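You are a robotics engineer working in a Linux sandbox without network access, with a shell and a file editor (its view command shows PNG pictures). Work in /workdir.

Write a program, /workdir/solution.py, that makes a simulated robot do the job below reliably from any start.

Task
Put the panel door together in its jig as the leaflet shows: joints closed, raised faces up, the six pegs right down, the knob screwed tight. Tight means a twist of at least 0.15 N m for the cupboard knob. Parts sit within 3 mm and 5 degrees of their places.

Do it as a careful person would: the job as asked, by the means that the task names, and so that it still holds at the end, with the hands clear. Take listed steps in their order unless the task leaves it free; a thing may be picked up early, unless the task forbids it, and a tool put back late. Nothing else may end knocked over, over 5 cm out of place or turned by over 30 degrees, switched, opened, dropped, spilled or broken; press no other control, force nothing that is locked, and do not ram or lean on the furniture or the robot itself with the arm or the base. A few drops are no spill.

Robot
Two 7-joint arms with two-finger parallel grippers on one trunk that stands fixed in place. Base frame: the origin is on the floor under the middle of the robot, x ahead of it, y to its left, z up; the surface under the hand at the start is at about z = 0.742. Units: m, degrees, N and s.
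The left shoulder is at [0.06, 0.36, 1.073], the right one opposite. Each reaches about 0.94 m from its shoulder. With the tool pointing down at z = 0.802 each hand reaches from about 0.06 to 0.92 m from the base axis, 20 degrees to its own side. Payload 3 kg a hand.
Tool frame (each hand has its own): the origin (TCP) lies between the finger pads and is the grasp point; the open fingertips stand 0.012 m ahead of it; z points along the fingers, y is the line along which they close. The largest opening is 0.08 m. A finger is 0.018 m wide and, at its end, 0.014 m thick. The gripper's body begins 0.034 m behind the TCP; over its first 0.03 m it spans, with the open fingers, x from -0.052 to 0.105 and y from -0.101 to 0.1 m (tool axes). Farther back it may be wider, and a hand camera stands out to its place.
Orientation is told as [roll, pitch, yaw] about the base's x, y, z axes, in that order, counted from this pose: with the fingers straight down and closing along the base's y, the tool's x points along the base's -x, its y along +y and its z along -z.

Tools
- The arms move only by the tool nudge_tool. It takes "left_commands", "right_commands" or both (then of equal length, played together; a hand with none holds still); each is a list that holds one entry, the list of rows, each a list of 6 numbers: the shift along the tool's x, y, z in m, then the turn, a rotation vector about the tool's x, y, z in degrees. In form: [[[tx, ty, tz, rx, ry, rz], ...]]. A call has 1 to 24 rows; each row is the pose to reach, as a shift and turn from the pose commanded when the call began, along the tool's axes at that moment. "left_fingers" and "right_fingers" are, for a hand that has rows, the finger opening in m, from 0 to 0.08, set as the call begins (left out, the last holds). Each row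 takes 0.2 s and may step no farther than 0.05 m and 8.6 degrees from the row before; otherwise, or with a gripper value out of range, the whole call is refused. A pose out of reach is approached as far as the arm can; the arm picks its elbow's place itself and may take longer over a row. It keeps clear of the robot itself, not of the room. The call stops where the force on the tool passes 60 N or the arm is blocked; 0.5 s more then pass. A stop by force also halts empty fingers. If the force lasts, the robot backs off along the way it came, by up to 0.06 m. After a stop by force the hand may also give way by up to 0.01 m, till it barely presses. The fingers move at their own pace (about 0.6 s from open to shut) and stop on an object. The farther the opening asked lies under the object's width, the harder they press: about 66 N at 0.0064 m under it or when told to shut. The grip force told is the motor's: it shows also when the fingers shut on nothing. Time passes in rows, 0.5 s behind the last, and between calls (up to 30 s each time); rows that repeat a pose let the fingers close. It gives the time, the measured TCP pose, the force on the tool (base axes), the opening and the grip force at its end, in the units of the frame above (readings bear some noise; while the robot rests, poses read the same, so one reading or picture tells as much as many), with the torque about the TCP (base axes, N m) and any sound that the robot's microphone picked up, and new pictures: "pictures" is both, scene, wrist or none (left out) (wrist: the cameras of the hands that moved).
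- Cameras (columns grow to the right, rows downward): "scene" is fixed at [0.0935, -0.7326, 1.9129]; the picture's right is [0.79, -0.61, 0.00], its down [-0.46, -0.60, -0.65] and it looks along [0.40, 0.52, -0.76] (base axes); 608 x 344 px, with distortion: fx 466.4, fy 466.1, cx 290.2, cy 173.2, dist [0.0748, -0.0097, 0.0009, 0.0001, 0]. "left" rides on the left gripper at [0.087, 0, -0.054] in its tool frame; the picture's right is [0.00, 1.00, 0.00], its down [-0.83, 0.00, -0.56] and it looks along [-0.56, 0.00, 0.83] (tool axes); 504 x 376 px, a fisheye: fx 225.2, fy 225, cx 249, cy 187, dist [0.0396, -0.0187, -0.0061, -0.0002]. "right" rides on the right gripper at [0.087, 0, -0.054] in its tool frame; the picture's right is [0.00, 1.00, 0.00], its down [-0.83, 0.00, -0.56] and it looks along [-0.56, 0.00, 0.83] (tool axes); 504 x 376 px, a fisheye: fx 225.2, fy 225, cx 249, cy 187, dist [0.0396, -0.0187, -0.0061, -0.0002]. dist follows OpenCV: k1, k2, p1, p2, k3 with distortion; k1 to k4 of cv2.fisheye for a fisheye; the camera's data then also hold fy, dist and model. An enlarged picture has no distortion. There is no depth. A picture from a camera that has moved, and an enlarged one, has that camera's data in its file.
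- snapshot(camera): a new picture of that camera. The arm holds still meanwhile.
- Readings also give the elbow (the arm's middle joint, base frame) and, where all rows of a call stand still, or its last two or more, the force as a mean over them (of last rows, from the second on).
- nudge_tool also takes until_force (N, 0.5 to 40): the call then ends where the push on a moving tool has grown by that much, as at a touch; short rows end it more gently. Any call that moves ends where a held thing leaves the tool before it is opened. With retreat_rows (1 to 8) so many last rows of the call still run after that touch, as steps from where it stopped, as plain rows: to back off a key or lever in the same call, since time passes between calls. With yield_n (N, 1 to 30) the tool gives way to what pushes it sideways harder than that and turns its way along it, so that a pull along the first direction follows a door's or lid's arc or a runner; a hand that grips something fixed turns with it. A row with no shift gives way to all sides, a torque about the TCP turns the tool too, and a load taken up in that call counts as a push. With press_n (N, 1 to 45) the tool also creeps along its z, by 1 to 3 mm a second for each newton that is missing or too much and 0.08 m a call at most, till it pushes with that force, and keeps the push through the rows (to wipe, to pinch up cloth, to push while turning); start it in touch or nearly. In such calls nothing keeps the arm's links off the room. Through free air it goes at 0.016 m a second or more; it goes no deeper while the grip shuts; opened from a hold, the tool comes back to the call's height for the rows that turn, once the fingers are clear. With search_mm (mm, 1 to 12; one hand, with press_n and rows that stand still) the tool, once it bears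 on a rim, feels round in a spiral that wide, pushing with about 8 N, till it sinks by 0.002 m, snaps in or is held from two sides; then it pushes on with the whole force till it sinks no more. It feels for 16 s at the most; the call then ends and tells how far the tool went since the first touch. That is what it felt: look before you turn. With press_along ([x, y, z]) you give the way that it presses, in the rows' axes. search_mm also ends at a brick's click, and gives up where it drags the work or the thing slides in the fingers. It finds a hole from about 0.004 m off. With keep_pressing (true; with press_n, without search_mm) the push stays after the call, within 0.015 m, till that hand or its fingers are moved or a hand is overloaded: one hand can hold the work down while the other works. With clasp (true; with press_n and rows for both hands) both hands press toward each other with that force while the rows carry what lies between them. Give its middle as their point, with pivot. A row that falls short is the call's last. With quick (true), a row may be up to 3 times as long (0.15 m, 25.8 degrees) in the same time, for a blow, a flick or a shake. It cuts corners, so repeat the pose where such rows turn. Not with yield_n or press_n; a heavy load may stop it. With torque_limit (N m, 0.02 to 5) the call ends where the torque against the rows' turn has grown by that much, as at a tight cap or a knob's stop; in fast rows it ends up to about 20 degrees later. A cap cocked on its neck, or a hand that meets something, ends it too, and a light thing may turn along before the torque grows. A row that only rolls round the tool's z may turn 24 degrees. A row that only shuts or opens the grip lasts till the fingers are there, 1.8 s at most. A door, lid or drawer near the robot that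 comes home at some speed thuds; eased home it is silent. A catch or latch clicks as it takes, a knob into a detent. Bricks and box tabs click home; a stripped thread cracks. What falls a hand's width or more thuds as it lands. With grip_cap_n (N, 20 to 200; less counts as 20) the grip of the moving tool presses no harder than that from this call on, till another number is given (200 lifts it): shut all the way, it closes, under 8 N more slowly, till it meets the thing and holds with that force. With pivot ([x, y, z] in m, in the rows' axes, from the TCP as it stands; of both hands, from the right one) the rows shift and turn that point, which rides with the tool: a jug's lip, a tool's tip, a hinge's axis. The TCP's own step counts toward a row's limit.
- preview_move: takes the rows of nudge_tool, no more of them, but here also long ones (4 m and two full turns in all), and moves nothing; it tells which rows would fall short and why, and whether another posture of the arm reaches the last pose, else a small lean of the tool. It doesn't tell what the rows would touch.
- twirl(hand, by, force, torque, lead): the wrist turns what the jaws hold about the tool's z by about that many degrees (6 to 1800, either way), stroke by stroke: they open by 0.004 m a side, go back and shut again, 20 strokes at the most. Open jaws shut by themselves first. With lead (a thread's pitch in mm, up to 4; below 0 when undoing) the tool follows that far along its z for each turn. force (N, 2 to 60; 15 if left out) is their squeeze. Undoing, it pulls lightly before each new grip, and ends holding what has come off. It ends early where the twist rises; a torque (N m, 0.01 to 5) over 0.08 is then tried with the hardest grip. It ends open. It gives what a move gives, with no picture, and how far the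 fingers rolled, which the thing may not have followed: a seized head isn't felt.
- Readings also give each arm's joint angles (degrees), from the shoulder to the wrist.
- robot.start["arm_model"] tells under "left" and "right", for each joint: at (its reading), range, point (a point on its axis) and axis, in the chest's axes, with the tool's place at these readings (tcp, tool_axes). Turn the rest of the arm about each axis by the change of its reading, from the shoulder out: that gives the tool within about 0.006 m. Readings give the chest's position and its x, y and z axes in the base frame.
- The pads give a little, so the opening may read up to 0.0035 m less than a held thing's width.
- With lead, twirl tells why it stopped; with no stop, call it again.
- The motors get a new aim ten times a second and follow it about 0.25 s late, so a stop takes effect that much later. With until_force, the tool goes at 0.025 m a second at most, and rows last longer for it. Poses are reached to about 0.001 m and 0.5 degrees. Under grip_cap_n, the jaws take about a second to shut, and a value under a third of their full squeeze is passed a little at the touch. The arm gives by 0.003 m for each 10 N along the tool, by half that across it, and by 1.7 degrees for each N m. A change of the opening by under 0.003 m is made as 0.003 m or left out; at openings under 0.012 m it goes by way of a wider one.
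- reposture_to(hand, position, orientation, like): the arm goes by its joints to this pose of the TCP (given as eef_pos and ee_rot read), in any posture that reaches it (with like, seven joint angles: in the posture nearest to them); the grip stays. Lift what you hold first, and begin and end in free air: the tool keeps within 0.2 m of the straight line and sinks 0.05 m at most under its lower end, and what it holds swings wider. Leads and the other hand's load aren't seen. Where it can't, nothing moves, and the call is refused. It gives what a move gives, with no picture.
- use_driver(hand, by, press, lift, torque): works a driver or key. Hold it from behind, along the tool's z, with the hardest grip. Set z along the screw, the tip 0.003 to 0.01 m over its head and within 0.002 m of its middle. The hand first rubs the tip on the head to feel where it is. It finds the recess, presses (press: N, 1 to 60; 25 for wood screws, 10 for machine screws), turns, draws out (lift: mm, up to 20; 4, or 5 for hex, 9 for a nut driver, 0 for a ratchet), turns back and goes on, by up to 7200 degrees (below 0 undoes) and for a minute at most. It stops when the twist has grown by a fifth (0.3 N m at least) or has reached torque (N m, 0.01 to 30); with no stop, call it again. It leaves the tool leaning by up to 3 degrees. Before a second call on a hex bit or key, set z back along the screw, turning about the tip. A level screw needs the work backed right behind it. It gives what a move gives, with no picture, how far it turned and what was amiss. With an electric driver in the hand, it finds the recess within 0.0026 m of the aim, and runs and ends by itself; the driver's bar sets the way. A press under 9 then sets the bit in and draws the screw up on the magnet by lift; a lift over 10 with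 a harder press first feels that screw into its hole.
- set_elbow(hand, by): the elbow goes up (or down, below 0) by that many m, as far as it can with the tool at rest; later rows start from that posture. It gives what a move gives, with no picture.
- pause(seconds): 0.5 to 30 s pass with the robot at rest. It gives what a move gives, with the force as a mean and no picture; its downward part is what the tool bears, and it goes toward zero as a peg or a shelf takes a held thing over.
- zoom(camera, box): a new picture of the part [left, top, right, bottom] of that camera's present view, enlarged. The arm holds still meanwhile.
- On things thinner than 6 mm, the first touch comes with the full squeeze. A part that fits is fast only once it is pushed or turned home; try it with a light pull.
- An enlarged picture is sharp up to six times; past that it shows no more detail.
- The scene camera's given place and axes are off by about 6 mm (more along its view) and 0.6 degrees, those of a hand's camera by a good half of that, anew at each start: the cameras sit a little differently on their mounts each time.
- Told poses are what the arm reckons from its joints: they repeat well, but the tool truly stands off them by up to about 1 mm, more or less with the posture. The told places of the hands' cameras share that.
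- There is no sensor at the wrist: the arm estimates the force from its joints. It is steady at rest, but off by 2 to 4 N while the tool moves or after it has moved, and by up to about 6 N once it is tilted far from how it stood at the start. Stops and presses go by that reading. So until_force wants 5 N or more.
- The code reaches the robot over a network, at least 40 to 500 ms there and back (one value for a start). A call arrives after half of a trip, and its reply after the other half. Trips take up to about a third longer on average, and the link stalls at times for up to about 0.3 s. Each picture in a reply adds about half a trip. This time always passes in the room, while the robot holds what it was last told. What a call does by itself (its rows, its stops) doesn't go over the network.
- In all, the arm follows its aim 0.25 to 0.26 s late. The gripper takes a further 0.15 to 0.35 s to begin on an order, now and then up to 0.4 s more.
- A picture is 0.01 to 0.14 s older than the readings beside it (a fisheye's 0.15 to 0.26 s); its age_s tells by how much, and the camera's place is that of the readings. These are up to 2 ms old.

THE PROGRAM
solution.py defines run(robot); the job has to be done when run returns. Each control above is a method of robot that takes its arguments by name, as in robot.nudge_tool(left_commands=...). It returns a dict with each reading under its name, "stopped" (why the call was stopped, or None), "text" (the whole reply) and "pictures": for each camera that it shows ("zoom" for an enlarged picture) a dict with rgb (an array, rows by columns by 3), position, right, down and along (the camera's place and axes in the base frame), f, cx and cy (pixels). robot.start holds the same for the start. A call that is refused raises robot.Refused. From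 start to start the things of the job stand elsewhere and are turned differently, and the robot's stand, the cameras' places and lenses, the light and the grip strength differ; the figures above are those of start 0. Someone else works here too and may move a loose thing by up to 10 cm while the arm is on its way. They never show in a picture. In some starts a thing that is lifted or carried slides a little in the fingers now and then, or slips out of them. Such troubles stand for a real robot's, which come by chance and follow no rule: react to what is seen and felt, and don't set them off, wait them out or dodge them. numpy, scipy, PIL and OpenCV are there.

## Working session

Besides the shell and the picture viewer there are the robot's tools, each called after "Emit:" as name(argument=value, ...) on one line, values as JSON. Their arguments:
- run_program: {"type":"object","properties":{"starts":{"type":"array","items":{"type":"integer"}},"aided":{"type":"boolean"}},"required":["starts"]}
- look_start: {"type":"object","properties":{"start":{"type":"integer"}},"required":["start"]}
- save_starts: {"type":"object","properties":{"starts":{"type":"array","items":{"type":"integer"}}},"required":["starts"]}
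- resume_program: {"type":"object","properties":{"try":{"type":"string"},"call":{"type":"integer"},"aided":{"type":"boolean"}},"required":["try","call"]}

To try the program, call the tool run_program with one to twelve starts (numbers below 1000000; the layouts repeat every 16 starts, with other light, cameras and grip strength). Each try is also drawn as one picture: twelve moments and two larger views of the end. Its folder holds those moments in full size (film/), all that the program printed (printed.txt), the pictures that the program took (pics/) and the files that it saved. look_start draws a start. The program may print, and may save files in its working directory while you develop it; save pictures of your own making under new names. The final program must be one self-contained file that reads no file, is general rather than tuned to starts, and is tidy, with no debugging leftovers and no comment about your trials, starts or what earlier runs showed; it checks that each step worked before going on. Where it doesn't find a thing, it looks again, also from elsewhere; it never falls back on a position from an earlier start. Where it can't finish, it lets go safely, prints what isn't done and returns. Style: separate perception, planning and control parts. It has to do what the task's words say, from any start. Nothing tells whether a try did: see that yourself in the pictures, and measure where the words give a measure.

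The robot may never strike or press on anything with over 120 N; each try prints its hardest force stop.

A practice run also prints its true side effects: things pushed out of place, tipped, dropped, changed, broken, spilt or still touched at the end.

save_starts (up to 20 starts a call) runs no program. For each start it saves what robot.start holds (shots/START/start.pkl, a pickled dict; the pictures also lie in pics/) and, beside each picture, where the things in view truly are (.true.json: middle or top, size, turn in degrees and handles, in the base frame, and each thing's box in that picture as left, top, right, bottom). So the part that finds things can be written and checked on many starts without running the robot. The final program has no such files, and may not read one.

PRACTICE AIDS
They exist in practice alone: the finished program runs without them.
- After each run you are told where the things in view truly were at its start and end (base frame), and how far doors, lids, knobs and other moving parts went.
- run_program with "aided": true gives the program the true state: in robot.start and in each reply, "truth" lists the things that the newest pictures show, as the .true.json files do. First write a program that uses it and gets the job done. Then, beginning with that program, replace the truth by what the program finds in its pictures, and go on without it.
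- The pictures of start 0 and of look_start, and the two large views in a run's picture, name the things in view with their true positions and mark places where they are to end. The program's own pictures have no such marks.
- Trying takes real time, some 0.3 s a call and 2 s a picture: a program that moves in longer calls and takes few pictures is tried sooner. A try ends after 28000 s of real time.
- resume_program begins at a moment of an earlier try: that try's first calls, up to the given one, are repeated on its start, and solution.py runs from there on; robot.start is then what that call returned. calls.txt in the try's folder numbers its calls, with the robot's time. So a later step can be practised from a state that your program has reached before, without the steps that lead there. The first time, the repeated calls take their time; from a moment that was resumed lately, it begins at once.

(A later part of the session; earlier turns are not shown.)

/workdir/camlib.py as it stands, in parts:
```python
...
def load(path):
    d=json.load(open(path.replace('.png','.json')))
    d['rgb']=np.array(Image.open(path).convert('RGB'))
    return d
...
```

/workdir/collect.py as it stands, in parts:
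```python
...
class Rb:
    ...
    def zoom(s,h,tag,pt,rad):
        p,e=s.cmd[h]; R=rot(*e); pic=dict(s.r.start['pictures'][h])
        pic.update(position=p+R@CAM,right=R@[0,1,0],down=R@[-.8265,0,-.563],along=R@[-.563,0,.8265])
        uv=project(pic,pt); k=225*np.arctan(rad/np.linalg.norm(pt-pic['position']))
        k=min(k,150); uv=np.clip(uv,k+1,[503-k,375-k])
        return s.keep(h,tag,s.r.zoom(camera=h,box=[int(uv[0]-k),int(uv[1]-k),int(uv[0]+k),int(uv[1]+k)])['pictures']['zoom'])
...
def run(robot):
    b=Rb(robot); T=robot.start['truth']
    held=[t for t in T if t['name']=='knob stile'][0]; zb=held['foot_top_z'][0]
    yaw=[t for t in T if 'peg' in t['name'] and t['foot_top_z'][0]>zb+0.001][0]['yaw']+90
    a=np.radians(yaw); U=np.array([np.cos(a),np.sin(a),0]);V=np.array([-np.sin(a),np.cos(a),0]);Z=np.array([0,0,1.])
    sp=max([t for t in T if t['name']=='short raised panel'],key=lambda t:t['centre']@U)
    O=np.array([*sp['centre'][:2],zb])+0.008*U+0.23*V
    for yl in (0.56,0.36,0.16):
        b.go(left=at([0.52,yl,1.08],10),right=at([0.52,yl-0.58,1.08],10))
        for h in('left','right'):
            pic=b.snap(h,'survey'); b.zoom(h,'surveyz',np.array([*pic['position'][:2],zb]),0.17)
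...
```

View /workdir/pics/m1.png

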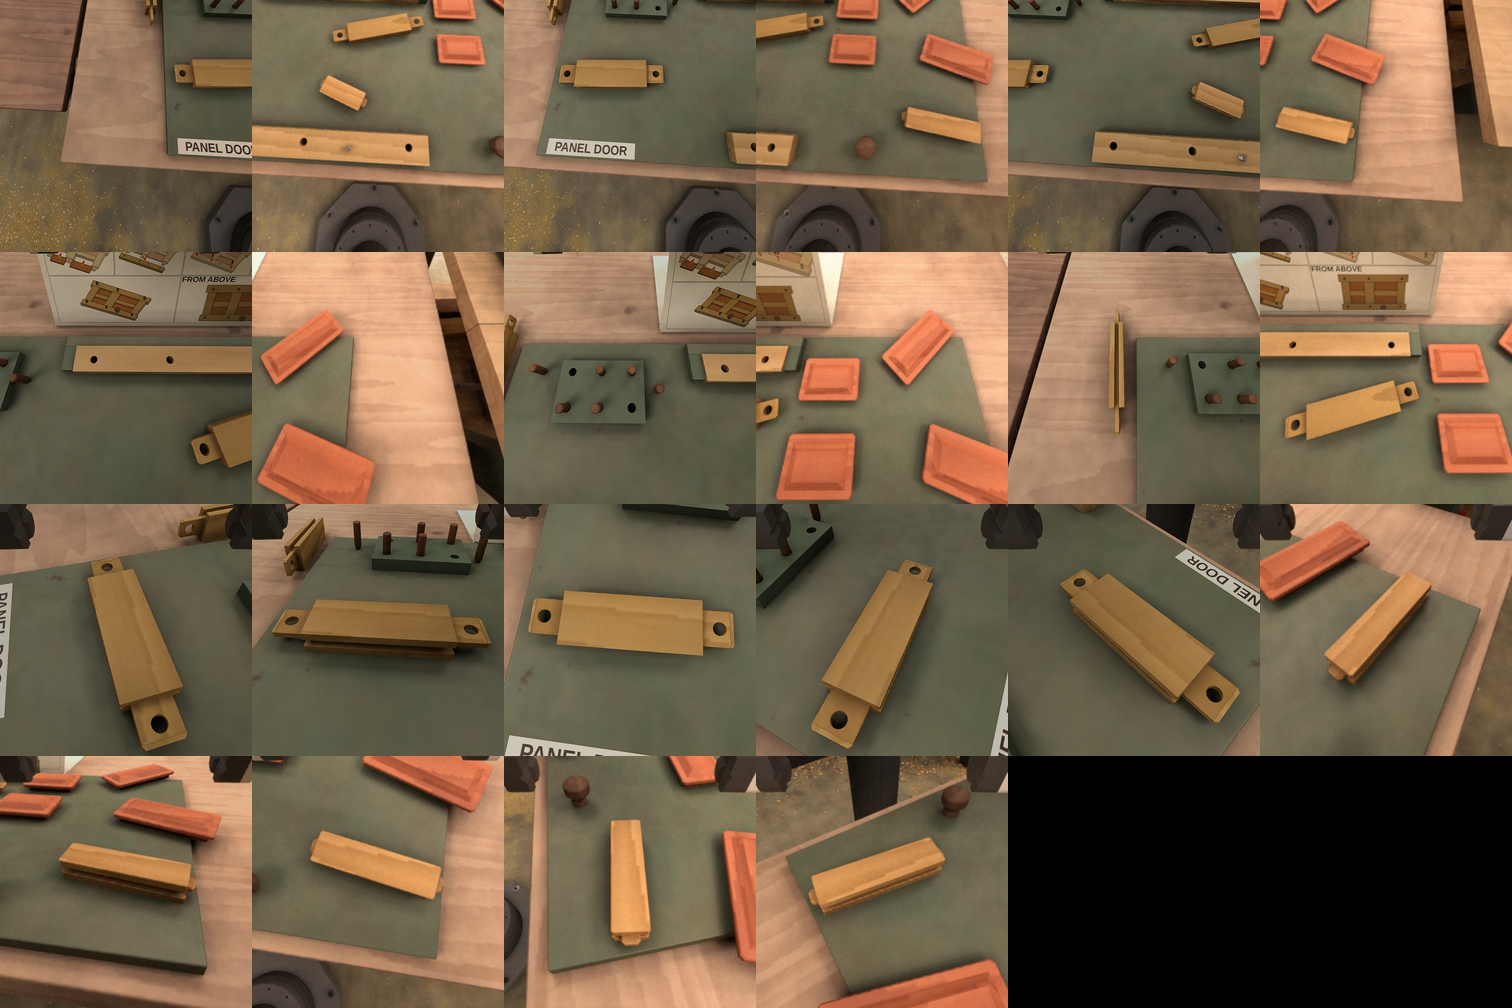

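```bash
cd /workdir; cat > src/a_model.py <<'E'
"""Assembles a four-panel door in its jig with a two-armed robot.

The file has five parts: geometry and the model of the kit, perception, planning,
control, and the job itself. Lengths are metres, except in the tables of the kit's and the
hand's sizes, which are millimetres.
"""
import itertools

import cv2
import numpy as np
from scipy.spatial.transform import Rotation

# ======================================================================================
# Geometry
# ======================================================================================

MM = 0.001
DEG = np.pi / 180
UP = np.array([0.0, 0.0, 1.0])


def frame(position=(0, 0, 0), rotation=None):
    pose = np.eye(4)
    pose[:3, 3] = position
    if rotation is not None:
        pose[:3, :3] = rotation
    return pose


def turn(vector):
    """Rotation matrix of a rotation vector in radians."""
    return cv2.Rodrigues(np.asarray(vector, float))[0]


def turn_vector(rotation):
    return Rotation.from_matrix(rotation).as_rotvec()


def yawed(degrees):
    return turn(UP * degrees * DEG)


def inverse(pose):
    return frame(-pose[:3, :3].T @ pose[:3, 3], pose[:3, :3].T)


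def apply(pose, points):
    return np.asarray(points, float) @ pose[:3, :3].T + pose[:3, 3]


def shifted(pose, offset):
    return frame(pose[:3, 3] + offset, pose[:3, :3])


def turned_about(pose, point, vector):
    rotation = turn(vector)
    return frame(point + rotation @ (pose[:3, 3] - point), rotation @ pose[:3, :3])


def unit(vector):
    return vector / (np.linalg.norm(vector, axis=-1, keepdims=True) + 1e-12)


def heading(vector):
    return np.arctan2(vector[1], vector[0]) / DEG


def wrapped(degrees):
    return (degrees + 180) % 360 - 180


def angle_between(a, b):
    return np.arccos(np.clip(a @ b, -1, 1)) / DEG


def swing(a, b):
    """Rotation vector of the shortest turn from direction a to direction b."""
    return unit(np.cross(a, b)) * angle_between(a, b) * DEG


def as_boxes(rows):
    """Rows of (x0, x1, y0, y1, z0, z1) in millimetres as an array [box, axis, low/high]."""
    return np.array(rows, float).reshape(-1, 3, 2) * MM


def surface_points(boxes, spacing):
    clouds = []
    for box in boxes:
        axes = [np.linspace(lo, hi, 1 + int(np.ceil((hi - lo) / spacing))) for lo, hi in box]
        grid = np.stack(np.meshgrid(*axes), -1).reshape(-1, 3)
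        clouds.append(grid[((grid == box[:, 0]) | (grid == box[:, 1])).any(1)])
    return np.concatenate(clouds)


def box_distance(boxes, points):
    """Signed distance of each point to the nearest of the boxes."""
    gap = np.maximum(boxes[None, :, :, 0] - points[:, None], points[:, None] - boxes[None, :, :, 1])
    return (np.linalg.norm(np.maximum(gap, 0), axis=2) + np.minimum(gap.max(2), 0)).min(1)


# ======================================================================================
# The kit
#
# The jig's frame has its origin on the board under the middle of the hinge stile's slotted
# face; x runs into that stile, y to the left and z up. A part's own frame has its origin
# under its middle, and the jig's axes once the part is in its place.
# ======================================================================================

def line(a, b):
    return np.array([a, b], float)


def rectangle(x, y, z):
    corners = [(-x, -y, z), (x, -y, z), (x, y, z), (-x, y, z)]
    return [line(corners[i - 1], corners[i]) for i in range(4)]


def circle(x, y, z, radius):
    angles = np.linspace(0, 2 * np.pi, 13)
    radius /= np.cos(np.pi / 12)
    return np.stack([x + radius * np.cos(angles), y + radius * np.sin(angles), np.full(13, z)], 1)


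class Shape:
    """A flat-faced part: boxes for its bulk, edges that always show, and fainter ones."""

    def __init__(self, name, boxes, outline=(), detail=()):
        self.name = name
        self.boxes = as_boxes(boxes)
        self.height = self.boxes[:, 2, 1].max()
        self.middle = (self.boxes[:, :, 0].min(0) + self.boxes[:, :, 1].max(0)) / 2
        self.cloud = surface_points(self.boxes, 8 * MM if len(outline) else 1.0)
        self.radius = np.linalg.norm(self.cloud - self.middle, axis=1).max()
        samples = []
        for number, edge in enumerate([*outline, *detail]):
            for a, b in zip(edge[:-1], edge[1:]):
                count = max(1, int(np.linalg.norm(b - a) ** 0.7 / 1.5))
                samples += [[*(a + (b - a) * (k + 0.5) / count) * MM, *unit(b - a), number] for k in range(count)]
        self.samples = np.array(samples).reshape(-1, 7)
        self.outline_count = len(outline)

    def edges_from(self, eye):
        """Points, tangents and edge numbers of the edges that show from this point of view."""
        shown = self.samples[~self.hides(self.samples[:, :3], eye, -0.3 * MM)]
        return shown[:, :3], shown[:, 3:6], shown[:, 6].astype(int)

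    def hides(self, points, eye, margin):
        ray = (eye - points)[:, None] + 1e-12
        low = (self.boxes[None, :, :, 0] - margin - points[:, None]) / ray
        high = (self.boxes[None, :, :, 1] + margin - points[:, None]) / ray
        enters, leaves = np.minimum(low, high).max(2), np.maximum(low, high).min(2)
        return (np.maximum(enters, 0.005) < np.minimum(leaves, 1)).any(1)


class RoundShape(Shape):
    """A turned part, given by its profile of (radius, height) from the foot up."""

    def __init__(self, name, boxes, profile):
        super().__init__(name, boxes)
        self.profile = np.array(profile, float) * MM
        self.outline_count = 4
        angles = np.arange(12) * np.pi / 6
        heights = np.union1d(self.profile[:, 1], np.linspace(0, self.height, 8))
        self.cloud = np.array([[r * np.cos(a), r * np.sin(a), z]
                               for z, r in zip(heights, self.radius_at(heights)) for a in angles])

    def radius_at(self, height):
        return np.interp(height, self.profile[:, 1], self.profile[:, 0], left=0, right=0)

    def edges_from(self, eye):
        profile = np.vstack([[0, 0], self.profile, [0, self.height]])
        along = unit(np.diff(profile, axis=0))
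        normals = np.stack([along[:, 1], -along[:, 0]], 1)
        distance, bearing = np.hypot(eye[0], eye[1]) + 1e-9, np.arctan2(eye[1], eye[0])
        found = []
        for a, b, (nr, nz), (tr, tz) in zip(profile[:-1], profile[1:], normals, along):
            cosine = (nr * a[0] + nz * (a[1] - eye[2])) / (nr * distance + 1e-12)
            if abs(cosine) < 1:
                count = max(1, int(np.linalg.norm(b - a) / (2.5 * MM)))
                for k, side in itertools.product(range(count), (-1, 1)):
                    (r, z), phi = a + (b - a) * (k + 0.5) / count, bearing + side * np.arccos(cosine)
                    found.append([r * np.cos(phi), r * np.sin(phi), z, tr * np.cos(phi), tr * np.sin(phi), tz])
        for (r, z), below, above in zip(profile[1:-1], normals[:-1], normals[1:]):
            if below[0] * above[1] > below[1] * above[0]:
                phis = np.linspace(0, 2 * np.pi, int(np.pi * r / MM), endpoint=False)
                sight = np.stack([distance * np.cos(phis - bearing) - r, np.full(len(phis), eye[2] - z)], 1)
                for phi in phis[(sight @ below) * (sight @ above) < 0]:
                    found.append([r * np.cos(phi), r * np.sin(phi), z, -np.sin(phi), np.cos(phi), 0])
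        found = np.array(found).reshape(-1, 6)
        found = found[~self.hides(found[:, :3], eye, -0.3 * MM)]
        across = unit(np.cross(eye - self.middle, UP))
        offset = found[:, :3] - self.middle
        quarter = 2 * (offset @ across > 0) + (offset @ np.cross(across, eye - self.middle) > 0)
        return found[:, :3], found[:, 3:], quarter

    def hides(self, points, eye, margin):
        ray = unit(eye - points)
        nearest = np.maximum(((self.middle - points) * ray).sum(1), 0)
        steps = np.maximum(nearest[:, None] + np.linspace(-self.radius, self.radius, 17), 1.5 * MM)
        path = points[:, None] + steps[..., None] * ray[:, None]
        radius = self.radius_at(path[..., 2])
        return ((radius > 0) & (np.hypot(path[..., 0], path[..., 1]) < radius + margin)).any(1)


RAIL_Y = (130, 20, -130)
HOLE_DEPTH = 16
HOLE_RADIUS = 5.5
RAIL_LENGTH = 116
STUD = (0, -57)
BOARD_THICKNESS = 12 * MM


def stile_shape(name, side):
    """A stile whose slot opens toward side (1 or -1) along x."""
    holes = [circle(side * (18 - HOLE_DEPTH), y, 30, HOLE_RADIUS) for y in RAIL_Y]
    slot = [line((side * 18, -140, z), (side * 18, 140, z)) for z in (6, 14)]
    boxes = [(-18, 18, -158, 158, 0, 30)]
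    if side > 0:
        boxes.append((STUD[0] - 3, STUD[0] + 3, STUD[1] - 3, STUD[1] + 3, 30, 38))
    return Shape(name, boxes, rectangle(18, 158, 30) + holes, slot + rectangle(18, 158, 0))


def rail_shape(name, half_width, grooves):
    half, tenon = RAIL_LENGTH / 2, half_width - 7
    outline = rectangle(half, half_width, 20)
    for end in (-1, 1):
        outline += [circle(end * (half + HOLE_DEPTH), 0, 12.5, HOLE_RADIUS),
                    line((end * 86, 2 - tenon, 11.5), (end * 86, tenon - 2, 11.5))]
        outline += [line((end * 60, y, 12.5), (end * 83, y, 12.5)) for y in (-tenon, tenon)]
    detail = [line((-half, side * half_width, z), (half, side * half_width, z)) for side in grooves for z in (7, 13)]
    boxes = [(-half, half, -half_width, half_width, 0, 20), (-86, 86, -tenon, tenon, 7.5, 11.5)]
    return Shape(name, boxes, outline, detail + rectangle(half, half_width, 0))


def panel_shape(name, half_length):
    boxes = [(-27.5, 27.5, -half_length, half_length, 7.5, 11.5),
             (-20.5, 20.5, 7 - half_length, half_length - 7, 0, 7.5),
             (-13, 13, 15 - half_length, half_length - 15, 11.5, 18)]
    detail = rectangle(20.5, half_length - 7, 12.3) + rectangle(13, half_length - 15, 18)
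    return Shape(name, boxes, rectangle(27.5, half_length, 11.5), detail)


def muntin_shape(name, half_length):
    body = half_length - 6
    tips = [line((-4, y, 11.5), (4, y, 11.5)) for y in (-half_length, half_length)]
    grooves = [line((x, -body, z), (x, body, z)) for x in (-14, 14) for z in (7, 13)]
    boxes = [(-14, 14, -body, body, 0, 19.5), (-7, 7, -half_length, half_length, 7.5, 11.5)]
    return Shape(name, boxes, rectangle(14, body, 19.5) + tips, grooves + rectangle(14, body, 0))


HINGE_STILE = stile_shape("hinge stile", -1)
KNOB_STILE = stile_shape("knob stile", 1)
LOCK_RAIL = rail_shape("lock rail", 22, (-1, 1))
END_RAIL = rail_shape("end rail", 18, (-1, 1))
SHORT_PANEL = panel_shape("short panel", 40.5)
LONG_PANEL = panel_shape("long panel", 60.5)
SHORT_MUNTIN = muntin_shape("short muntin", 40.5)
LONG_MUNTIN = muntin_shape("long muntin", 60.5)
PEG = RoundShape("peg", [(-5, 5, -5, 5, 0, 40)], [(2.8, 0), (5, 6), (5, 39), (4, 40)])
KNOB = RoundShape("knob", [(-14, 14, -14, 14, 15, 30), (-8, 8, -8, 8, 0, 15)],
                  [(8.5, 0), (8.5, 4), (6.5, 8), (6.5, 14), (14, 17), (14, 26), (7, 30)])


class Thing:
    """A shape at a pose in the base frame."""

    def __init__(self, shape, pose):
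        self.shape = shape
        self.pose = pose
        self.score = 0.0

    @property
    def middle(self):
        return apply(self.pose, self.shape.middle)

    @property
    def tilt(self):
        return angle_between(self.pose[:3, 2], UP)

    @property
    def cloud(self):
        return apply(self.pose, self.shape.cloud)

    def distance(self, points):
        return box_distance(self.shape.boxes, apply(inverse(self.pose), points))


# ======================================================================================
# The hand, in its tool frame
# ======================================================================================

POINTING_DOWN = np.diag([-1.0, 1.0, -1.0])
FINGERTIP = 12 * MM
PALM_BOXES = [(-24, 24, -103, 103, -130, -40), (-53, -24, -19, 19, -95, -46)]
CAMERA_BOXES = [(24, 108, -18, 18, -110, -36)]


def finger_boxes(opening):
    half = opening / MM / 2
    right = [(-9, 9, half, half + 14.5, -8, 12), (-10, 10, half + 6, half + 21, -18, -8),
             (-11, 11, half + 6, half + 28, -42, -18)]
    return right + [(x0, x1, -y1, -y0, z0, z1) for x0, x1, y0, y1, z0, z1 in right]


E
cat > src/b_fit.py <<'E'
# ======================================================================================
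# Perception: cameras, and fitting shapes to the edges in their pictures
# ======================================================================================

FREE = np.array([10 * MM] * 3 + [15 * DEG] * 3)
LEVEL = FREE * [1, 1, 1, 0, 0, 1]
FLAT = FREE * [1, 1, 0.03, 0, 0, 1]
MOUNT_PLAY = np.array([4 * MM] * 3 + [0.5 * DEG] * 3)


class Camera:
    """A hand camera: how it sits on its mount, against how it is said to sit."""

    def __init__(self):
        self.correction = np.zeros(6)


class View:
    """One picture, with the camera and the hand as they stood when it was taken."""

    def __init__(self, picture, camera, tool, opening):
        left, _, right = np.linalg.svd(np.array([picture[k] for k in ("right", "down", "along")], float).T)
        self.told = frame(picture["position"], left @ right)
        self.camera = camera
        self.rgb = cv2.GaussianBlur(np.asarray(picture["rgb"], np.float32), (0, 0), 0.6)
        self.size = np.array(self.rgb.shape[1::-1])
        self.focal = np.array([picture["f"], picture.get("fy", picture["f"])], float)
        self.centre = np.array([picture["cx"], picture["cy"]], float) - 0.5
        self.fisheye = picture["dist"] if picture.get("model") == "fisheye" else None
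        self.hand = Thing(Shape("hand", finger_boxes(opening) + PALM_BOXES), tool)

    @property
    def pose(self):
        return self.told @ frame(self.camera.correction[:3], turn(self.camera.correction[3:]))

    @property
    def eye(self):
        return apply(self.told, self.camera.correction[:3])

    def project(self, points):
        return self.project_local(apply(inverse(self.pose), points))

    def project_local(self, local):
        if self.fisheye is None:
            return local[..., :2] / np.maximum(local[..., 2:], 1e-4) * self.focal + self.centre
        radius = np.hypot(local[..., 0], local[..., 1]) + 1e-12
        theta = np.arctan2(radius, local[..., 2])
        bent = theta * np.polyval([*self.fisheye[::-1], 1], theta ** 2)
        bent = np.where(theta < 1.05, bent, 5.0)
        return local[..., :2] * (bent / radius)[..., None] * self.focal + self.centre

    def colours(self, pixels):
        pixels = np.clip(pixels, -9, 9000).astype(np.float32)
        return cv2.remap(self.rgb, pixels, None, cv2.INTER_LINEAR, borderMode=cv2.BORDER_REPLICATE)

    def contains(self, pixels, border=3):
        return ((pixels > border) & (pixels < self.size - 1 - border)).all(-1)

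    def shows(self, points, scene=()):
        """Which points are in the picture and hidden neither by the hand nor by the scene."""
        shown = self.contains(self.project(points))
        eye = self.eye
        for other, margin in [(self.hand, 3 * MM)] + [(thing, 0.0) for thing in scene]:
            offset = np.cross(unit(points - eye), other.middle - eye)
            test = np.flatnonzero(shown & (np.linalg.norm(offset, axis=1) < other.shape.radius + margin))
            if len(test):
                back = inverse(other.pose)
                shown[test] = ~other.shape.hides(apply(back, points[test]), apply(back, eye), margin)
        return shown


def contrast(change):
    """How striking a relative change of colour is; changes of hue count more than shading."""
    shade = change.mean(-1, keepdims=True)
    return np.sqrt(shade[..., 0] ** 2 + 2 * ((change - shade) ** 2).sum(-1))


def saturated(strength, half=0.1):
    return strength ** 2 / (strength ** 2 + half ** 2)


class EdgeScan:
    """Scan lines laid across a thing's predicted edges in one view, and the edges on them."""

    BINS = np.arange(-12, 13)

    def __init__(self, view, thing, scene, reach):
        points, tangents, numbers = thing.shape.edges_from(apply(inverse(thing.pose), view.eye))
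        points, tangents = apply(thing.pose, points), tangents @ thing.pose[:3, :3].T
        keep = view.shows(points, [other for other in scene if other is not thing])
        self.view, self.points, self.numbers = view, points[keep], numbers[keep]
        self.outline = self.numbers < thing.shape.outline_count
        if keep.any():
            self._scan(tangents[keep], reach)

    def _scan(self, tangents, reach):
        probes = self.view.project(self.points[:, None] + np.vstack([np.zeros(3), np.eye(3) * 1e-5]))
        pixels, slope = probes[:, 0], (probes[:, 1:] - probes[:, :1]) / 1e-5
        along = np.einsum("ni,nij->nj", tangents, slope)
        normals = unit(along)[:, ::-1] * [1, -1]
        gradient = np.einsum("nij,nj->ni", slope, normals)
        scale = np.linalg.norm(gradient, axis=1)
        step = np.maximum(reach * scale / 10, 0.7)
        grid = pixels[:, None] + self.BINS[:, None] * (step[:, None] * normals)[:, None]
        profile = sum(self.view.colours(grid + k * MM * along[:, None]) for k in (-1, -0.5, 0, 0.5, 1)) / 5
        before, after = profile[:, :-4] + profile[:, 1:-3], profile[:, 3:-1] + profile[:, 4:]
        strength = contrast((after - before) / (2 * profile.mean(1, keepdims=True) + 20))
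        a, b, c = strength[:, :-2], strength[:, 1:-1], strength[:, 2:]
        metres_per_bin = (step / scale)[:, None]
        self.peaks = np.where((b > a) & (b >= c), b, 0)
        self.offsets = (self.BINS[3:-3] + np.clip((c - a) / (2 * np.maximum(2 * b - a - c, 1e-9)), -1, 1)) * metres_per_bin
        self.directions = gradient / scale[:, None]
        self.noise = np.hypot(0.35 / scale, 0.15 * MM)

    def match(self, expected, spread):
        """Offset and strength of the likeliest edge on each line."""
        spread = np.maximum(spread, 2 * self.noise)[:, None]
        merit = saturated(self.peaks, 0.25) * np.exp(-0.5 * ((self.offsets - expected[:, None]) / spread) ** 2)
        best = np.arange(len(merit)), merit.argmax(1)
        return self.offsets[best], self.peaks[best]

    def motion(self, centre):
        """How the edges move across the lines per shift of the thing and turn about centre."""
        return np.hstack([self.directions, np.cross(self.points - centre, self.directions)])


def fit(things, views, scene, freedom, reaches=(4 * MM, 2 * MM, MM), camera=None):
    """Moves the things (and corrects the camera, if given) till their edges meet those seen."""
    count = 6 * len(things) + 6
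    total = np.zeros(count)
    if camera:
        total[-6:] = camera.correction / MOUNT_PLAY
    for reach in reaches:
        terms = []
        for (index, thing), view in itertools.product(enumerate(things), views):
            scan = EdgeScan(view, thing, scene, 1.5 * reach)
            if len(scan.points):
                mount = -scan.motion(view.eye) @ np.kron(np.eye(2), view.told[:3, :3]) * MOUNT_PLAY
                jacobian = np.hstack([scan.motion(thing.middle) * freedom, mount * (view.camera is camera)])
                terms.append((scan, jacobian, np.r_[6 * index:6 * index + 6, count - 6:count]))
        change = np.zeros(count)
        for spread in reach * np.array([0.8, 0.6, 0.45, 0.3]):
            normal, pull = np.eye(count), -(total + change)
            for scan, jacobian, slots in terms:
                expected = jacobian @ change[slots]
                offset, strength = scan.match(expected, spread)
                miss = offset - expected
                weight = saturated(strength) * np.where(scan.outline, 1, 0.25) / scan.noise ** 2
                weight /= (1 + (miss / np.maximum(1.5 * spread, 2 * scan.noise)) ** 2) ** 2
                normal[np.ix_(slots, slots)] += jacobian.T @ (jacobian * weight[:, None])
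                pull[slots] += jacobian.T @ (weight * miss)
            change += np.linalg.solve(normal, pull)
        total += change
        for thing, twist in zip(things, change[:-6].reshape(-1, 6) * freedom):
            thing.pose = shifted(turned_about(thing.pose, thing.middle, twist[3:]), twist[:3])
        if camera:
            camera.correction = total[-6:] * MOUNT_PLAY


def support(thing, views, scene):
    """From 0 to 1, how well the pictures bear out all sides of the outline; None if unseen."""
    found, weights, numbers = [], [], []
    for view in views:
        scan = EdgeScan(view, thing, scene, 2 * MM)
        if scan.outline.any():
            offset, strength = scan.match(np.zeros(len(scan.points)), 0.5 * MM)
            found.append((saturated(strength) * np.exp(-(offset / (0.4 * MM + 2 * scan.noise)) ** 4))[scan.outline])
            weights.append(scan.noise[scan.outline] ** -2)
            numbers.append(scan.numbers[scan.outline])
    if sum(map(len, found)) < 10:
        return None
    found, weights, numbers = map(np.concatenate, (found, weights, numbers))
    sides = [np.average(found[numbers == n], weights=weights[numbers == n]) for n in np.unique(numbers)]
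    return float(np.average(found, weights=weights) + np.mean(sorted(sides)[:max(1, len(sides) // 3)])) / 2


E
cat > off.py <<'E'
import glob,pickle,time,sys
from PIL import Image
for f in sorted(glob.glob('/workdir/src/*.py')): exec(compile(open(f).read(),f,'exec'))
np.set_printoptions(precision=2,suppress=True,linewidth=170)
NAMES={'knob stile':(KNOB_STILE,90),'end rail':(END_RAIL,90),'lock rail':(LOCK_RAIL,90),'short raised panel':(SHORT_PANEL,90),'long raised panel':(LONG_PANEL,90),'short muntin':(SHORT_MUNTIN,90),'long muntin':(LONG_MUNTIN,90),'drawbore peg':(PEG,0)}
STARTS=[0,2,3,4,6,8,9,10,12,13,14,15]
def dataset(s):
    d=pickle.load(open(f'/workdir/data/{s}.pkl','rb')); cams={'left':Camera(),'right':Camera()}; V=[]
    for p in d['pics']:
        v=View(p,cams[p['hand']],frame(p['tcp'],Rotation.from_euler('xyz',p['rot'],degrees=True).as_matrix()@POINTING_DOWN),0.08); v.tag=p['tag']; v.side=p['hand']; V.append(v)
    T=[]
    for t in d['truth']:
        sh,dy=NAMES[t['name']]; th=Thing(sh,frame([*t['centre'][:2],t['foot_top_z'][0]],yawed(t['yaw']+dy))); th.true=t; T.append(th)
    return d,cams,V,T
def draw(view,things,scene=None,sc=1):
    im=cv2.resize(view.rgb.clip(0,255).astype(np.uint8),None,fx=sc,fy=sc,interpolation=cv2.INTER_CUBIC)
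    for t in things:
        s=EdgeScan(view,t,things if scene is None else scene,2*MM)
        for (u,v),o in zip((view.project(s.points)+.5)*sc-.5,s.outline): cv2.circle(im,(int(round(u)),int(round(v))),1,(0,255,255) if o else (255,0,255),-1)
    return im[::-1,::-1]
def sheet(ims,cols,out='/workdir/pics/m1.png'):
    w=max(i.shape[1] for i in ims);h=max(i.shape[0] for i in ims)
    W=Image.new('RGB',(w*cols,h*((len(ims)+cols-1)//cols)))
    for k,i in enumerate(ims): W.paste(Image.fromarray(np.ascontiguousarray(i)),(w*(k%cols),h*(k//cols)))
    W.save(out)
E
cat > t5.py <<'E'
exec(open('off.py').read())
out={}
for s in STARTS:
    d,cams,V,T=dataset(s); t0=time.time()
    for h in cams:
        vs=[v for v in V if v.side==h and v.tag=='calz']
        best=None
        for trial in range(4):
            th=[Thing(t.shape,t.pose) for t in T if t.true['tilt']==0 and t.shape is not PEG and np.linalg.norm(t.middle-d['C'][h])<0.02]
            cams[h].correction=np.r_[np.random.randn(3)*0.002*(trial>0),0,0,0]
            fit(th,vs,th,LEVEL*0.1,(10*MM,8*MM,6*MM),cams[h])
            fit(th,vs,th,LEVEL,(4*MM,3*MM,2*MM,MM,MM),cams[h])
            sc=support(th[0],vs,th)
            if best is None or sc>best[0]: best=(sc,cams[h].correction.copy(),th[0])
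        cams[h].correction=best[1]; out[s,h]=best[1]
        print(s,h,best[2].shape.name,round(best[0],2),best[1][:3]/MM,best[1][3:]/DEG,'err',(best[2].middle-d['C'][h])/MM,round(time.time()-t0,1))
pickle.dump(out,open('data/cal.pkl','wb'))
E
python3 t5.py
```

```text
0 left end rail 0.9 [-2.14  1.79 -3.55] [-0.28 -0.09  0.16] err [ 0.25  0.64 -0.67] 0.3
0 right short muntin 0.93 [3.35 3.26 1.52] [ 0.05  0.2  -0.08] err [-0.17 -0.25 -0.27] 0.5
2 left end rail 0.9 [-0.99  0.85  5.21] [-0.15  0.2   0.31] err [ 0.61  0.55 -0.66] 0.3
2 right long panel 0.9 [ 4.13  6.66 -5.47] [-0.05 -0.14  0.38] err [ 0.59 -0.35 -0.6 ] 0.6
3 left end rail 0.89 [ 0.11 -2.44  6.4 ] [ 0.01  0.09 -0.08] err [-0.22 -0.2   1.04] 0.3
3 right long muntin 0.93 [0.94 1.13 2.88] [ 0.4  -0.2  -0.25] err [ 0.54 -0.28  0.11] 0.5
4 left lock rail 0.89 [-2.23 -2.23 -8.24] [-0.5   0.26 -0.06] err [-0.59  1.06 -0.39] 0.3
4 right long muntin 0.86 [-1.31  0.57  6.72] [-0.17  0.2   0.1 ] err [-0.04  0.14 -0.34] 0.5
6 left lock rail 0.88 [-6.26  1.67  2.8 ] [ 0.24 -0.    0.13] err [-0.52  0.03 -0.26] 0.3
6 right long panel 0.78 [ 2.01 -0.58  6.37] [-0.32 -0.41  0.1 ] err [ 0.1   0.34 -0.41] 0.6
8 left lock rail 0.88 [-1.45  1.88 -5.38] [-0.27 -0.01 -0.34] err [0.14 0.46 0.47] 0.3
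8 right long muntin 0.86 [0.27 0.92 6.65] [ 0.42  0.03 -0.28] err [-0.13  0.27  0.17] 0.5
9 left end rail 0.84 [-1.68  2.99  4.  ] [-0.19  0.16 -0.56] err [ 0.   -0.02 -0.08] 0.3
9 right short panel 0.9 [-0.36  5.19 -6.15] [ 0.83 -0.45  0.2 ] err [ 0.26 -0.21 -0.05] 0.5
10 left lock rail 0.84 [-0.32  1.91  5.9 ] [ 0.15 -0.12  0.7 ] err [0.93 0.83 0.8 ] 0.3
10 right long panel 0.84 [4.5  4.84 4.87] [ 0.07 -0.08  0.14] err [-0.58 -0.64  0.27] 0.6
12 left lock rail 0.89 [-3.25  1.22  9.79] [0.17 0.25 0.02] err [ 0.87 -0.32  1.  ] 0.3
12 right long panel 0.89 [ 6.1   1.66 -0.75] [ 0.35 -1.2   2.32] err [0.88 0.22 2.14] 0.6
13 left lock rail 0.89 [-0.06  3.08  8.52] [-0.35  0.28  0.03] err [ 0.33  0.13 -0.07] 0.3
13 right long muntin 0.82 [-0.07 -1.07  0.8 ] [ 0.3  -0.21 -0.19] err [ 0.03 -0.08  0.28] 0.5
14 left end rail 0.87 [-1.63  1.18 -0.61] [0.15 0.11 0.44] err [-0.32 -0.56 -0.82] 0.3
14 right long panel 0.89 [-0.64  0.75  5.76] [ 0.04 -0.48  0.32] err [-0.1   1.1   0.14] 0.6
15 left end rail 0.91 [-0.29  1.64 -4.67] [0.02 0.11 0.47] err [-0.46  0.27 -0.13] 0.3
15 right long muntin 0.81 [-0.16  0.82  0.61] [ 0.15 -0.07 -0.31] err [-0.24  0.88 -0.16] 0.5
```

```bash
cd /workdir; sed -i 's/^MOUNT_PLAY = .*/MOUNT_PLAY = np.array([3 * MM, 3 * MM, 6 * MM, 0.35 * DEG, 0.35 * DEG, 0.35 * DEG])/' src/b_fit.py; cat > t6.py <<'E'
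exec(open('off.py').read())
cal=pickle.load(open('data/cal.pkl','rb'))
from collections import defaultdict
R=defaultdict(list); jigs={}
for s in STARTS:
    d,cams,V,T=dataset(s)
    T=[t for t in T if t.true['tilt']==0]
    for h in cams: cams[h].correction=cal[s,h]*([1]*6 if (s,h)!=(12,'right') else [1,1,1,0,0,0])
    Z=[v for v in V if v.tag[-1]=='z']
    best=None
    for dx in range(-15,16,6):
      for dy in range(-24,25,8):
        H=Thing(HINGE_STILE,frame(d['O'],yawed(d['yaw']))@frame([0.018+dx*MM,dy*MM,0])); fit([H],Z,T,LEVEL); sc=support(H,Z,T)
        if best is None or sc>best[0]: best=(sc,H)
    H=best[1]; T.append(H)
    for h in cams:
        vs=[v for v in Z if v.side==h]; P=[t for t in T if t.shape is not PEG]
        fit(P,vs,T,LEVEL,(4*MM,2*MM,MM,MM),cams[h]); cal[s,h]=cams[h].correction
    out=[]
    for t in T:
        h='left' if t.middle[1]>0.03 else 'right'
        vs=[v for v in Z if v.side==h]; fit([t],vs,T,LEVEL); sc=support(t,vs,T)
        if not sc or sc<0.5: print('  weak',t.shape.name,sc); continue
        if t.shape is not PEG:
          u=Thing(t.shape,t.pose); fit([u],[v for v in V if v.side==h and v.tag=='survey'],[o for o in T if o is not t],LEVEL); out.append((u.middle-t.middle)/MM)
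        for v in vs:
            sn=EdgeScan(v,t,T,2*MM)
            if len(sn.points):
                o,st=sn.match(np.zeros(len(sn.points)),MM)
                for p,dd,a,b,n,no in zip(apply(inverse(t.pose),sn.points),sn.directions@t.pose[:3,:3],o,st,sn.numbers,sn.noise): R[t.shape.name,n].append([*p/MM,*dd,a/MM,b,no/MM])
    print(s,'hinge',round(best[0],2),H.middle*1000,'fisheye diff rms',np.sqrt(np.mean(np.square(out),0)),[np.r_[cal[s,h][:3]/MM,cal[s,h][3:]/DEG].round(1).tolist() for h in cams])
    jigs[s]=H.pose@frame([-0.018,0,0])
pickle.dump(cal,open('data/cal2.pkl','rb'.replace('r','w')));pickle.dump(jigs,open('data/jigs.pkl','wb'));pickle.dump(dict(R),open('data/res.pkl','wb'))
E
cat > t7.py <<'E'
exec(open('off.py').read())
R=pickle.load(open('data/res.pkl','rb'))
for k in sorted(R):
    if k[0] not in sys.argv[1:]: continue
    A=np.array(R[k]); P=A[:,:3]; c=(P.min(0)+P.max(0))/2; ext=np.ptp(P,axis=0); ring=(ext>3).sum()>1
    if len(A)<40: continue
    J=A[:,3:6]
    if ring: J=np.c_[J,(unit(P-c)*J).sum(1)]
    x=np.zeros(J.shape[1])
    for it in range(8):
        w=saturated(A[:,7])/A[:,8]**2/(1+((A[:,6]-J@x)/0.6)**2)**2
        x=np.linalg.solve(J.T@(J*w[:,None])+np.eye(len(x))*3,J.T@(w*A[:,6]))
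    print(k[0],k[1],'ring' if ring else 'xyz'[ext.argmax()],c.round(1),'->',x.round(1),'str',np.median(A[:,7]).round(2))
E
python3 t6.py; python3 t7.py 'hinge stile' 'knob stile' 'end rail' 'lock rail' 'long panel' 'long muntin'
```

```text
0 hinge 0.81 [748.92  75.15 758.65] fisheye diff rms [0.25 0.23 0.38] [[-2.2, 2.1, -3.4, -0.2, -0.1, 0.1], [3.5, 3.9, 1.2, 0.2, 0.2, -0.0]]
2 hinge 0.53 [795.   239.19 759.9 ] fisheye diff rms [0.15 0.36 0.66] [[-1.5, 1.0, 5.2, -0.1, 0.4, 0.2], [2.9, 6.0, -5.1, -0.2, 0.2, 0.1]]
  weak peg 0.4926178029853781
3 hinge 0.84 [837.09  76.22 757.08] fisheye diff rms [0.12 0.18 0.26] [[0.9, -2.8, 6.8, -0.0, -0.1, 0.1], [1.4, 1.1, 2.9, 0.4, -0.3, -0.2]]
  weak end rail 0.12980036586986454
4 hinge 0.75 [675.97 197.26 757.08] fisheye diff rms [0.2  0.64 1.24] [[-1.6, -2.4, -7.9, -0.5, 0.1, 0.2], [-1.1, -0.3, 7.1, -0.4, 0.1, 0.3]]
6 hinge 0.76 [657.98 137.38 747.91] fisheye diff rms [0.29 0.48 1.2 ] [[-6.4, 1.7, 3.0, 0.2, 0.1, -0.2], [0.7, -1.2, 6.4, -0.5, -0.0, -0.2]]
  weak peg 0.4882060746138134
8 hinge 0.78 [724.58  83.15 763.48] fisheye diff rms [0.14 0.16 0.41] [[-1.2, 2.0, -5.3, -0.2, -0.1, -0.1], [-0.1, 0.5, 6.6, 0.3, 0.2, -0.2]]
9 hinge 0.39 [708.71 -24.96 757.59] fisheye diff rms [0.21 0.22 0.86] [[-1.7, 2.1, 4.2, -0.4, 0.2, -0.5], [-2.3, 2.2, -6.0, 0.1, 0.1, 0.2]]
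  weak peg 0.4652321317674598
10 hinge 0.47 [756.84  47.5  752.31] fisheye diff rms [0.25 0.2  0.55] [[-1.8, 2.4, 5.6, 0.2, 0.4, 0.0], [4.2, 5.2, 5.1, 0.2, -0.0, 0.2]]
  weak hinge stile 0.25889688044496106
12 hinge 0.22 [818.14  91.82 766.64] fisheye diff rms [0.12 0.28 0.5 ] [[-2.5, 0.6, 10.2, 0.0, 0.0, 0.1], [1.9, 0.9, 0.0, 0.3, 0.2, -0.1]]
13 hinge 0.83 [750.28  47.25 764.44] fisheye diff rms [0.23 0.22 0.51] [[-0.3, 3.7, 8.6, -0.1, 0.3, 0.0], [0.2, -1.3, 0.9, 0.3, -0.3, 0.1]]
14 hinge 0.65 [668.9   85.06 762.52] fisheye diff rms [0.5  0.25 0.75] [[-1.7, 1.0, -0.4, 0.1, 0.1, 0.5], [-1.9, 0.8, 6.0, 0.0, -0.1, -0.2]]
15 hinge 0.79 [770.   113.4  754.89] fisheye diff rms [0.2  0.18 0.59] [[-0.5, 1.5, -4.7, -0.0, 0.2, 0.4], [-1.0, 0.6, 0.4, 0.1, 0.2, -0.3]]
end rail 0 y [-58.  -0.  20.] -> [ 0.2 -0.  -0.2] str 0.39
end rail 1 x [  0. -18.  20.] -> [-0.   0.1 -0.1] str 0.47
end rail 2 y [58.  0. 20.] -> [-0.2  0.  -0.2] str 0.34
end rail 3 x [-0. 18. 20.] -> [ 0.  -0.1 -0.1] str 0.48
end rail 4 ring [-74.    0.   12.5] -> [-0.  -0.   0.1 -0.1] str 0.72
end rail 5 y [-86.    0.   11.5] -> [-0.2 -0.   0.3] str 0.41
end rail 6 x [-71.5 -11.   12.5] -> [0.  0.1 0. ] str 0.48
end rail 7 x [-71.5  11.   12.5] -> [ 0.  -0.1  0. ] str 0.43
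end rail 8 ring [74.   0.  12.5] -> [ 0.  0.  0. -0.] str 0.75
end rail 9 y [86.  -0.  11.5] -> [0.1 0.  0.3] str 0.41
end rail 10 x [ 71.5 -11.   12.5] -> [ 0.   0.1 -0. ] str 0.45
end rail 11 x [71.5 11.  12.5] -> [-0.  -0.1 -0. ] str 0.48
end rail 12 x [  0. -18.   7.] -> [-0.  -0.   0.6] str 0.23
end rail 13 x [  0. -18.  13.] -> [-0.   0.1  0.5] str 0.33
end rail 14 x [-0. 18.  7.] -> [ 0.   0.3 -0.2] str 0.23
end rail 15 x [-0. 18. 13.] -> [-0.  -0.3  2.8] str 0.41
end rail 16 y [-58.  -0.   0.] -> [0.1 0.  0.5] str 0.3
end rail 17 x [  0. -18.   0.] -> [0.  0.1 0.4] str 0.3
end rail 18 y [58.  0.  0.] -> [-0.2 -0.   0.4] str 0.29
end rail 19 x [-0. 18.  0.] -> [0.  0.  0.5] str 0.3
hinge stile 0 y [-18.   0.  30.] -> [-0. -0. -0.] str 0.63
hinge stile 1 x [  -0. -158.   30.] -> [ 0.  0. -0.] str 0.41
hinge stile 2 y [18.  0. 30.] -> [-0.1 -0.   0.2] str 0.38
hinge stile 3 x [  0. 158.  30.] -> [ 0.  0. -0.] str 0.45
hinge stile 4 ring [ -2. 130.  30.] -> [ 0.  -0.   0.  -0.5] str 0.86
hinge stile 5 ring [-2. 20. 30.] -> [-0.   0.   0.3 -0.5] str 0.82
hinge stile 6 ring [  -2. -130.   30.] -> [ 0.   0.1  0.1 -0.7] str 0.82
hinge stile 7 y [-18.  -0.   6.] -> [0.5 0.  2.6] str 0.27
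hinge stile 8 y [-18.  -0.  14.] -> [-0.2 -0.   0.9] str 0.25
hinge stile 9 y [-18.   0.   0.] -> [ 1.7 -0.  -1.7] str 0.19
hinge stile 10 x [  -0. -158.    0.] -> [-0.   0.4  0.2] str 0.09
hinge stile 12 x [  0. 158.   0.] -> [-0.  -0.4 -0.3] str 0.04
knob stile 0 y [-18.   0.  30.] -> [-0.1  0.  -0.1] str 0.45
knob stile 1 x [   0. -158.   30.] -> [ 0.  -0.2 -0.4] str 0.49
knob stile 2 y [18.  0. 30.] -> [ 0.1 -0.   0.1] str 0.5
knob stile 3 x [  0. 158.  30.] -> [-0.  0. -0.] str 0.34
knob stile 4 ring [  2. 130.  30.] -> [-0.   0.  -0.  -0.4] str 0.84
knob stile 5 ring [ 2. 20. 30.] -> [-0.  -0.   0.2 -0.5] str 0.91
knob stile 6 ring [   2. -130.   30.] -> [-0.1 -0.2 -0.2 -0.4] str 0.89
knob stile 7 y [18.  0.  6.] -> [-0.6  0.   2.1] str 0.39
knob stile 8 y [18.  0. 14.] -> [ 0.1 -0.  -3. ] str 0.38
knob stile 9 y [-18.   0.   0.] -> [-0.  -0.   1.3] str 0.35
knob stile 11 y [18.  0.  0.] -> [-0.   0.   0.3] str 0.31
knob stile 12 x [  0. 158.   0.] -> [ 0.  -1.2 -0.9] str 0.05
lock rail 0 y [-58.   0.  20.] -> [ 0.2  0.  -0.2] str 0.38
lock rail 1 x [  0. -22.  20.] -> [ 0.   0.1 -0.1] str 0.48
lock rail 2 y [58.  0. 20.] -> [-0.3 -0.  -0.2] str 0.3
lock rail 3 x [ 0. 22. 20.] -> [-0.  -0.1 -0.1] str 0.37
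lock rail 4 ring [-74.    0.   12.5] -> [-0.1  0.   0.  -0. ] str 0.74
lock rail 5 y [-86.    0.   11.5] -> [-0.2  0.   0.2] str 0.43
lock rail 6 x [-71.5 -15.   12.5] -> [ 0.   0.1 -0.1] str 0.42
lock rail 7 x [-71.5  15.   12.5] -> [ 0.  -0.1 -0.1] str 0.38
lock rail 8 ring [74.   0.  12.5] -> [ 0.   0.   0.1 -0.1] str 0.77
lock rail 9 y [86.   0.  11.5] -> [0.2 0.  0.3] str 0.41
lock rail 10 x [ 71.5 -15.   12.5] -> [0.  0.1 0. ] str 0.44
lock rail 11 x [71.5 15.  12.5] -> [ 0.  -0.1 -0. ] str 0.41
lock rail 12 x [  0. -22.   7.] -> [ 0.  -0.2  0.5] str 0.25
lock rail 13 x [  0. -22.  13.] -> [ 0.   0.3 -0. ] str 0.39
lock rail 14 x [-0. 22.  7.] -> [0.  0.4 0.9] str 0.19
lock rail 15 x [-0. 22. 13.] -> [ 0.  -0.1  0.3] str 0.26
lock rail 16 y [-58.   0.   0.] -> [0.2 0.  0.2] str 0.31
lock rail 17 x [  0. -22.   0.] -> [-0.   0.   0.4] str 0.31
lock rail 18 y [58.  0.  0.] -> [-0.2 -0.   0.1] str 0.34
lock rail 19 x [ 0. 22.  0.] -> [-0.  -0.1  0.3] str 0.28
long muntin 0 y [-14.    0.   19.5] -> [ 0. -0. -0.] str 0.51
long muntin 1 x [  0.  -54.5  19.5] -> [ 0. -0. -0.] str 0.35
long muntin 2 y [14.   0.  19.5] -> [-0.   0.  -0.1] str 0.45
long muntin 3 x [-0.  54.5 19.5] -> [0. 0. 0.] str 0.37
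long muntin 4 x [  0.  -60.5  11.5] -> [-0.  -0.2 -0.1] str 0.35
long muntin 5 x [-0.  60.5 11.5] -> [ 0.   0.3 -0.5] str 0.38
long muntin 6 y [-14.   0.   7.] -> [ 0.2 -0.   0.2] str 0.41
long muntin 7 y [-14.   0.  13.] -> [ 0.2  0.  -0.1] str 0.58
long muntin 8 y [14.  0.  7.] -> [ 0.  -0.   0.6] str 0.39
long muntin 9 y [14.  0. 13.] -> [-0.  -0.   0.2] str 0.36
long muntin 10 y [-14.   0.   0.] -> [ 0.3  0.  -0.3] str 0.37
long muntin 11 x [  0.  -54.5   0. ] -> [-0.   0.1  0. ] str 0.29
long muntin 12 y [14.  0.  0.] -> [-0.2 -0.  -0.1] str 0.31
long muntin 13 x [-0.  54.5  0. ] -> [ 0.  -0.1 -0.2] str 0.3
long panel 0 y [-27.5   0.   11.5] -> [-0. -0. -0.] str 0.41
long panel 1 x [  0.  -60.5  11.5] -> [-0.   0.  -0.1] str 0.35
long panel 2 y [27.5 -0.  11.5] -> [ 0.  -0.   0.1] str 0.39
long panel 3 x [ 0.  60.5 11.5] -> [-0.  -0.  -0.1] str 0.41
long panel 4 y [-20.5  -0.   12.3] -> [ 0.1 -0.   0.2] str 0.24
long panel 5 x [  0.  -53.5  12.3] -> [0.  0.4 0.1] str 0.14
long panel 6 y [20.5 -0.  12.3] -> [-0.3  0.   0.1] str 0.11
long panel 7 x [ 0.  53.5 12.3] -> [-0.  -0.3  0.1] str 0.14
long panel 8 y [-13.   0.  18.] -> [ 0.3 -0.  -0.1] str 0.21
long panel 9 x [  0.  -45.5  18. ] -> [ 0.   0.1 -0.1] str 0.1
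long panel 10 y [13.  0. 18.] -> [-0.4 -0.   0. ] str 0.1
long panel 11 x [ 0.  45.5 18. ] -> [-0.   0.  -0.1] str 0.14
```

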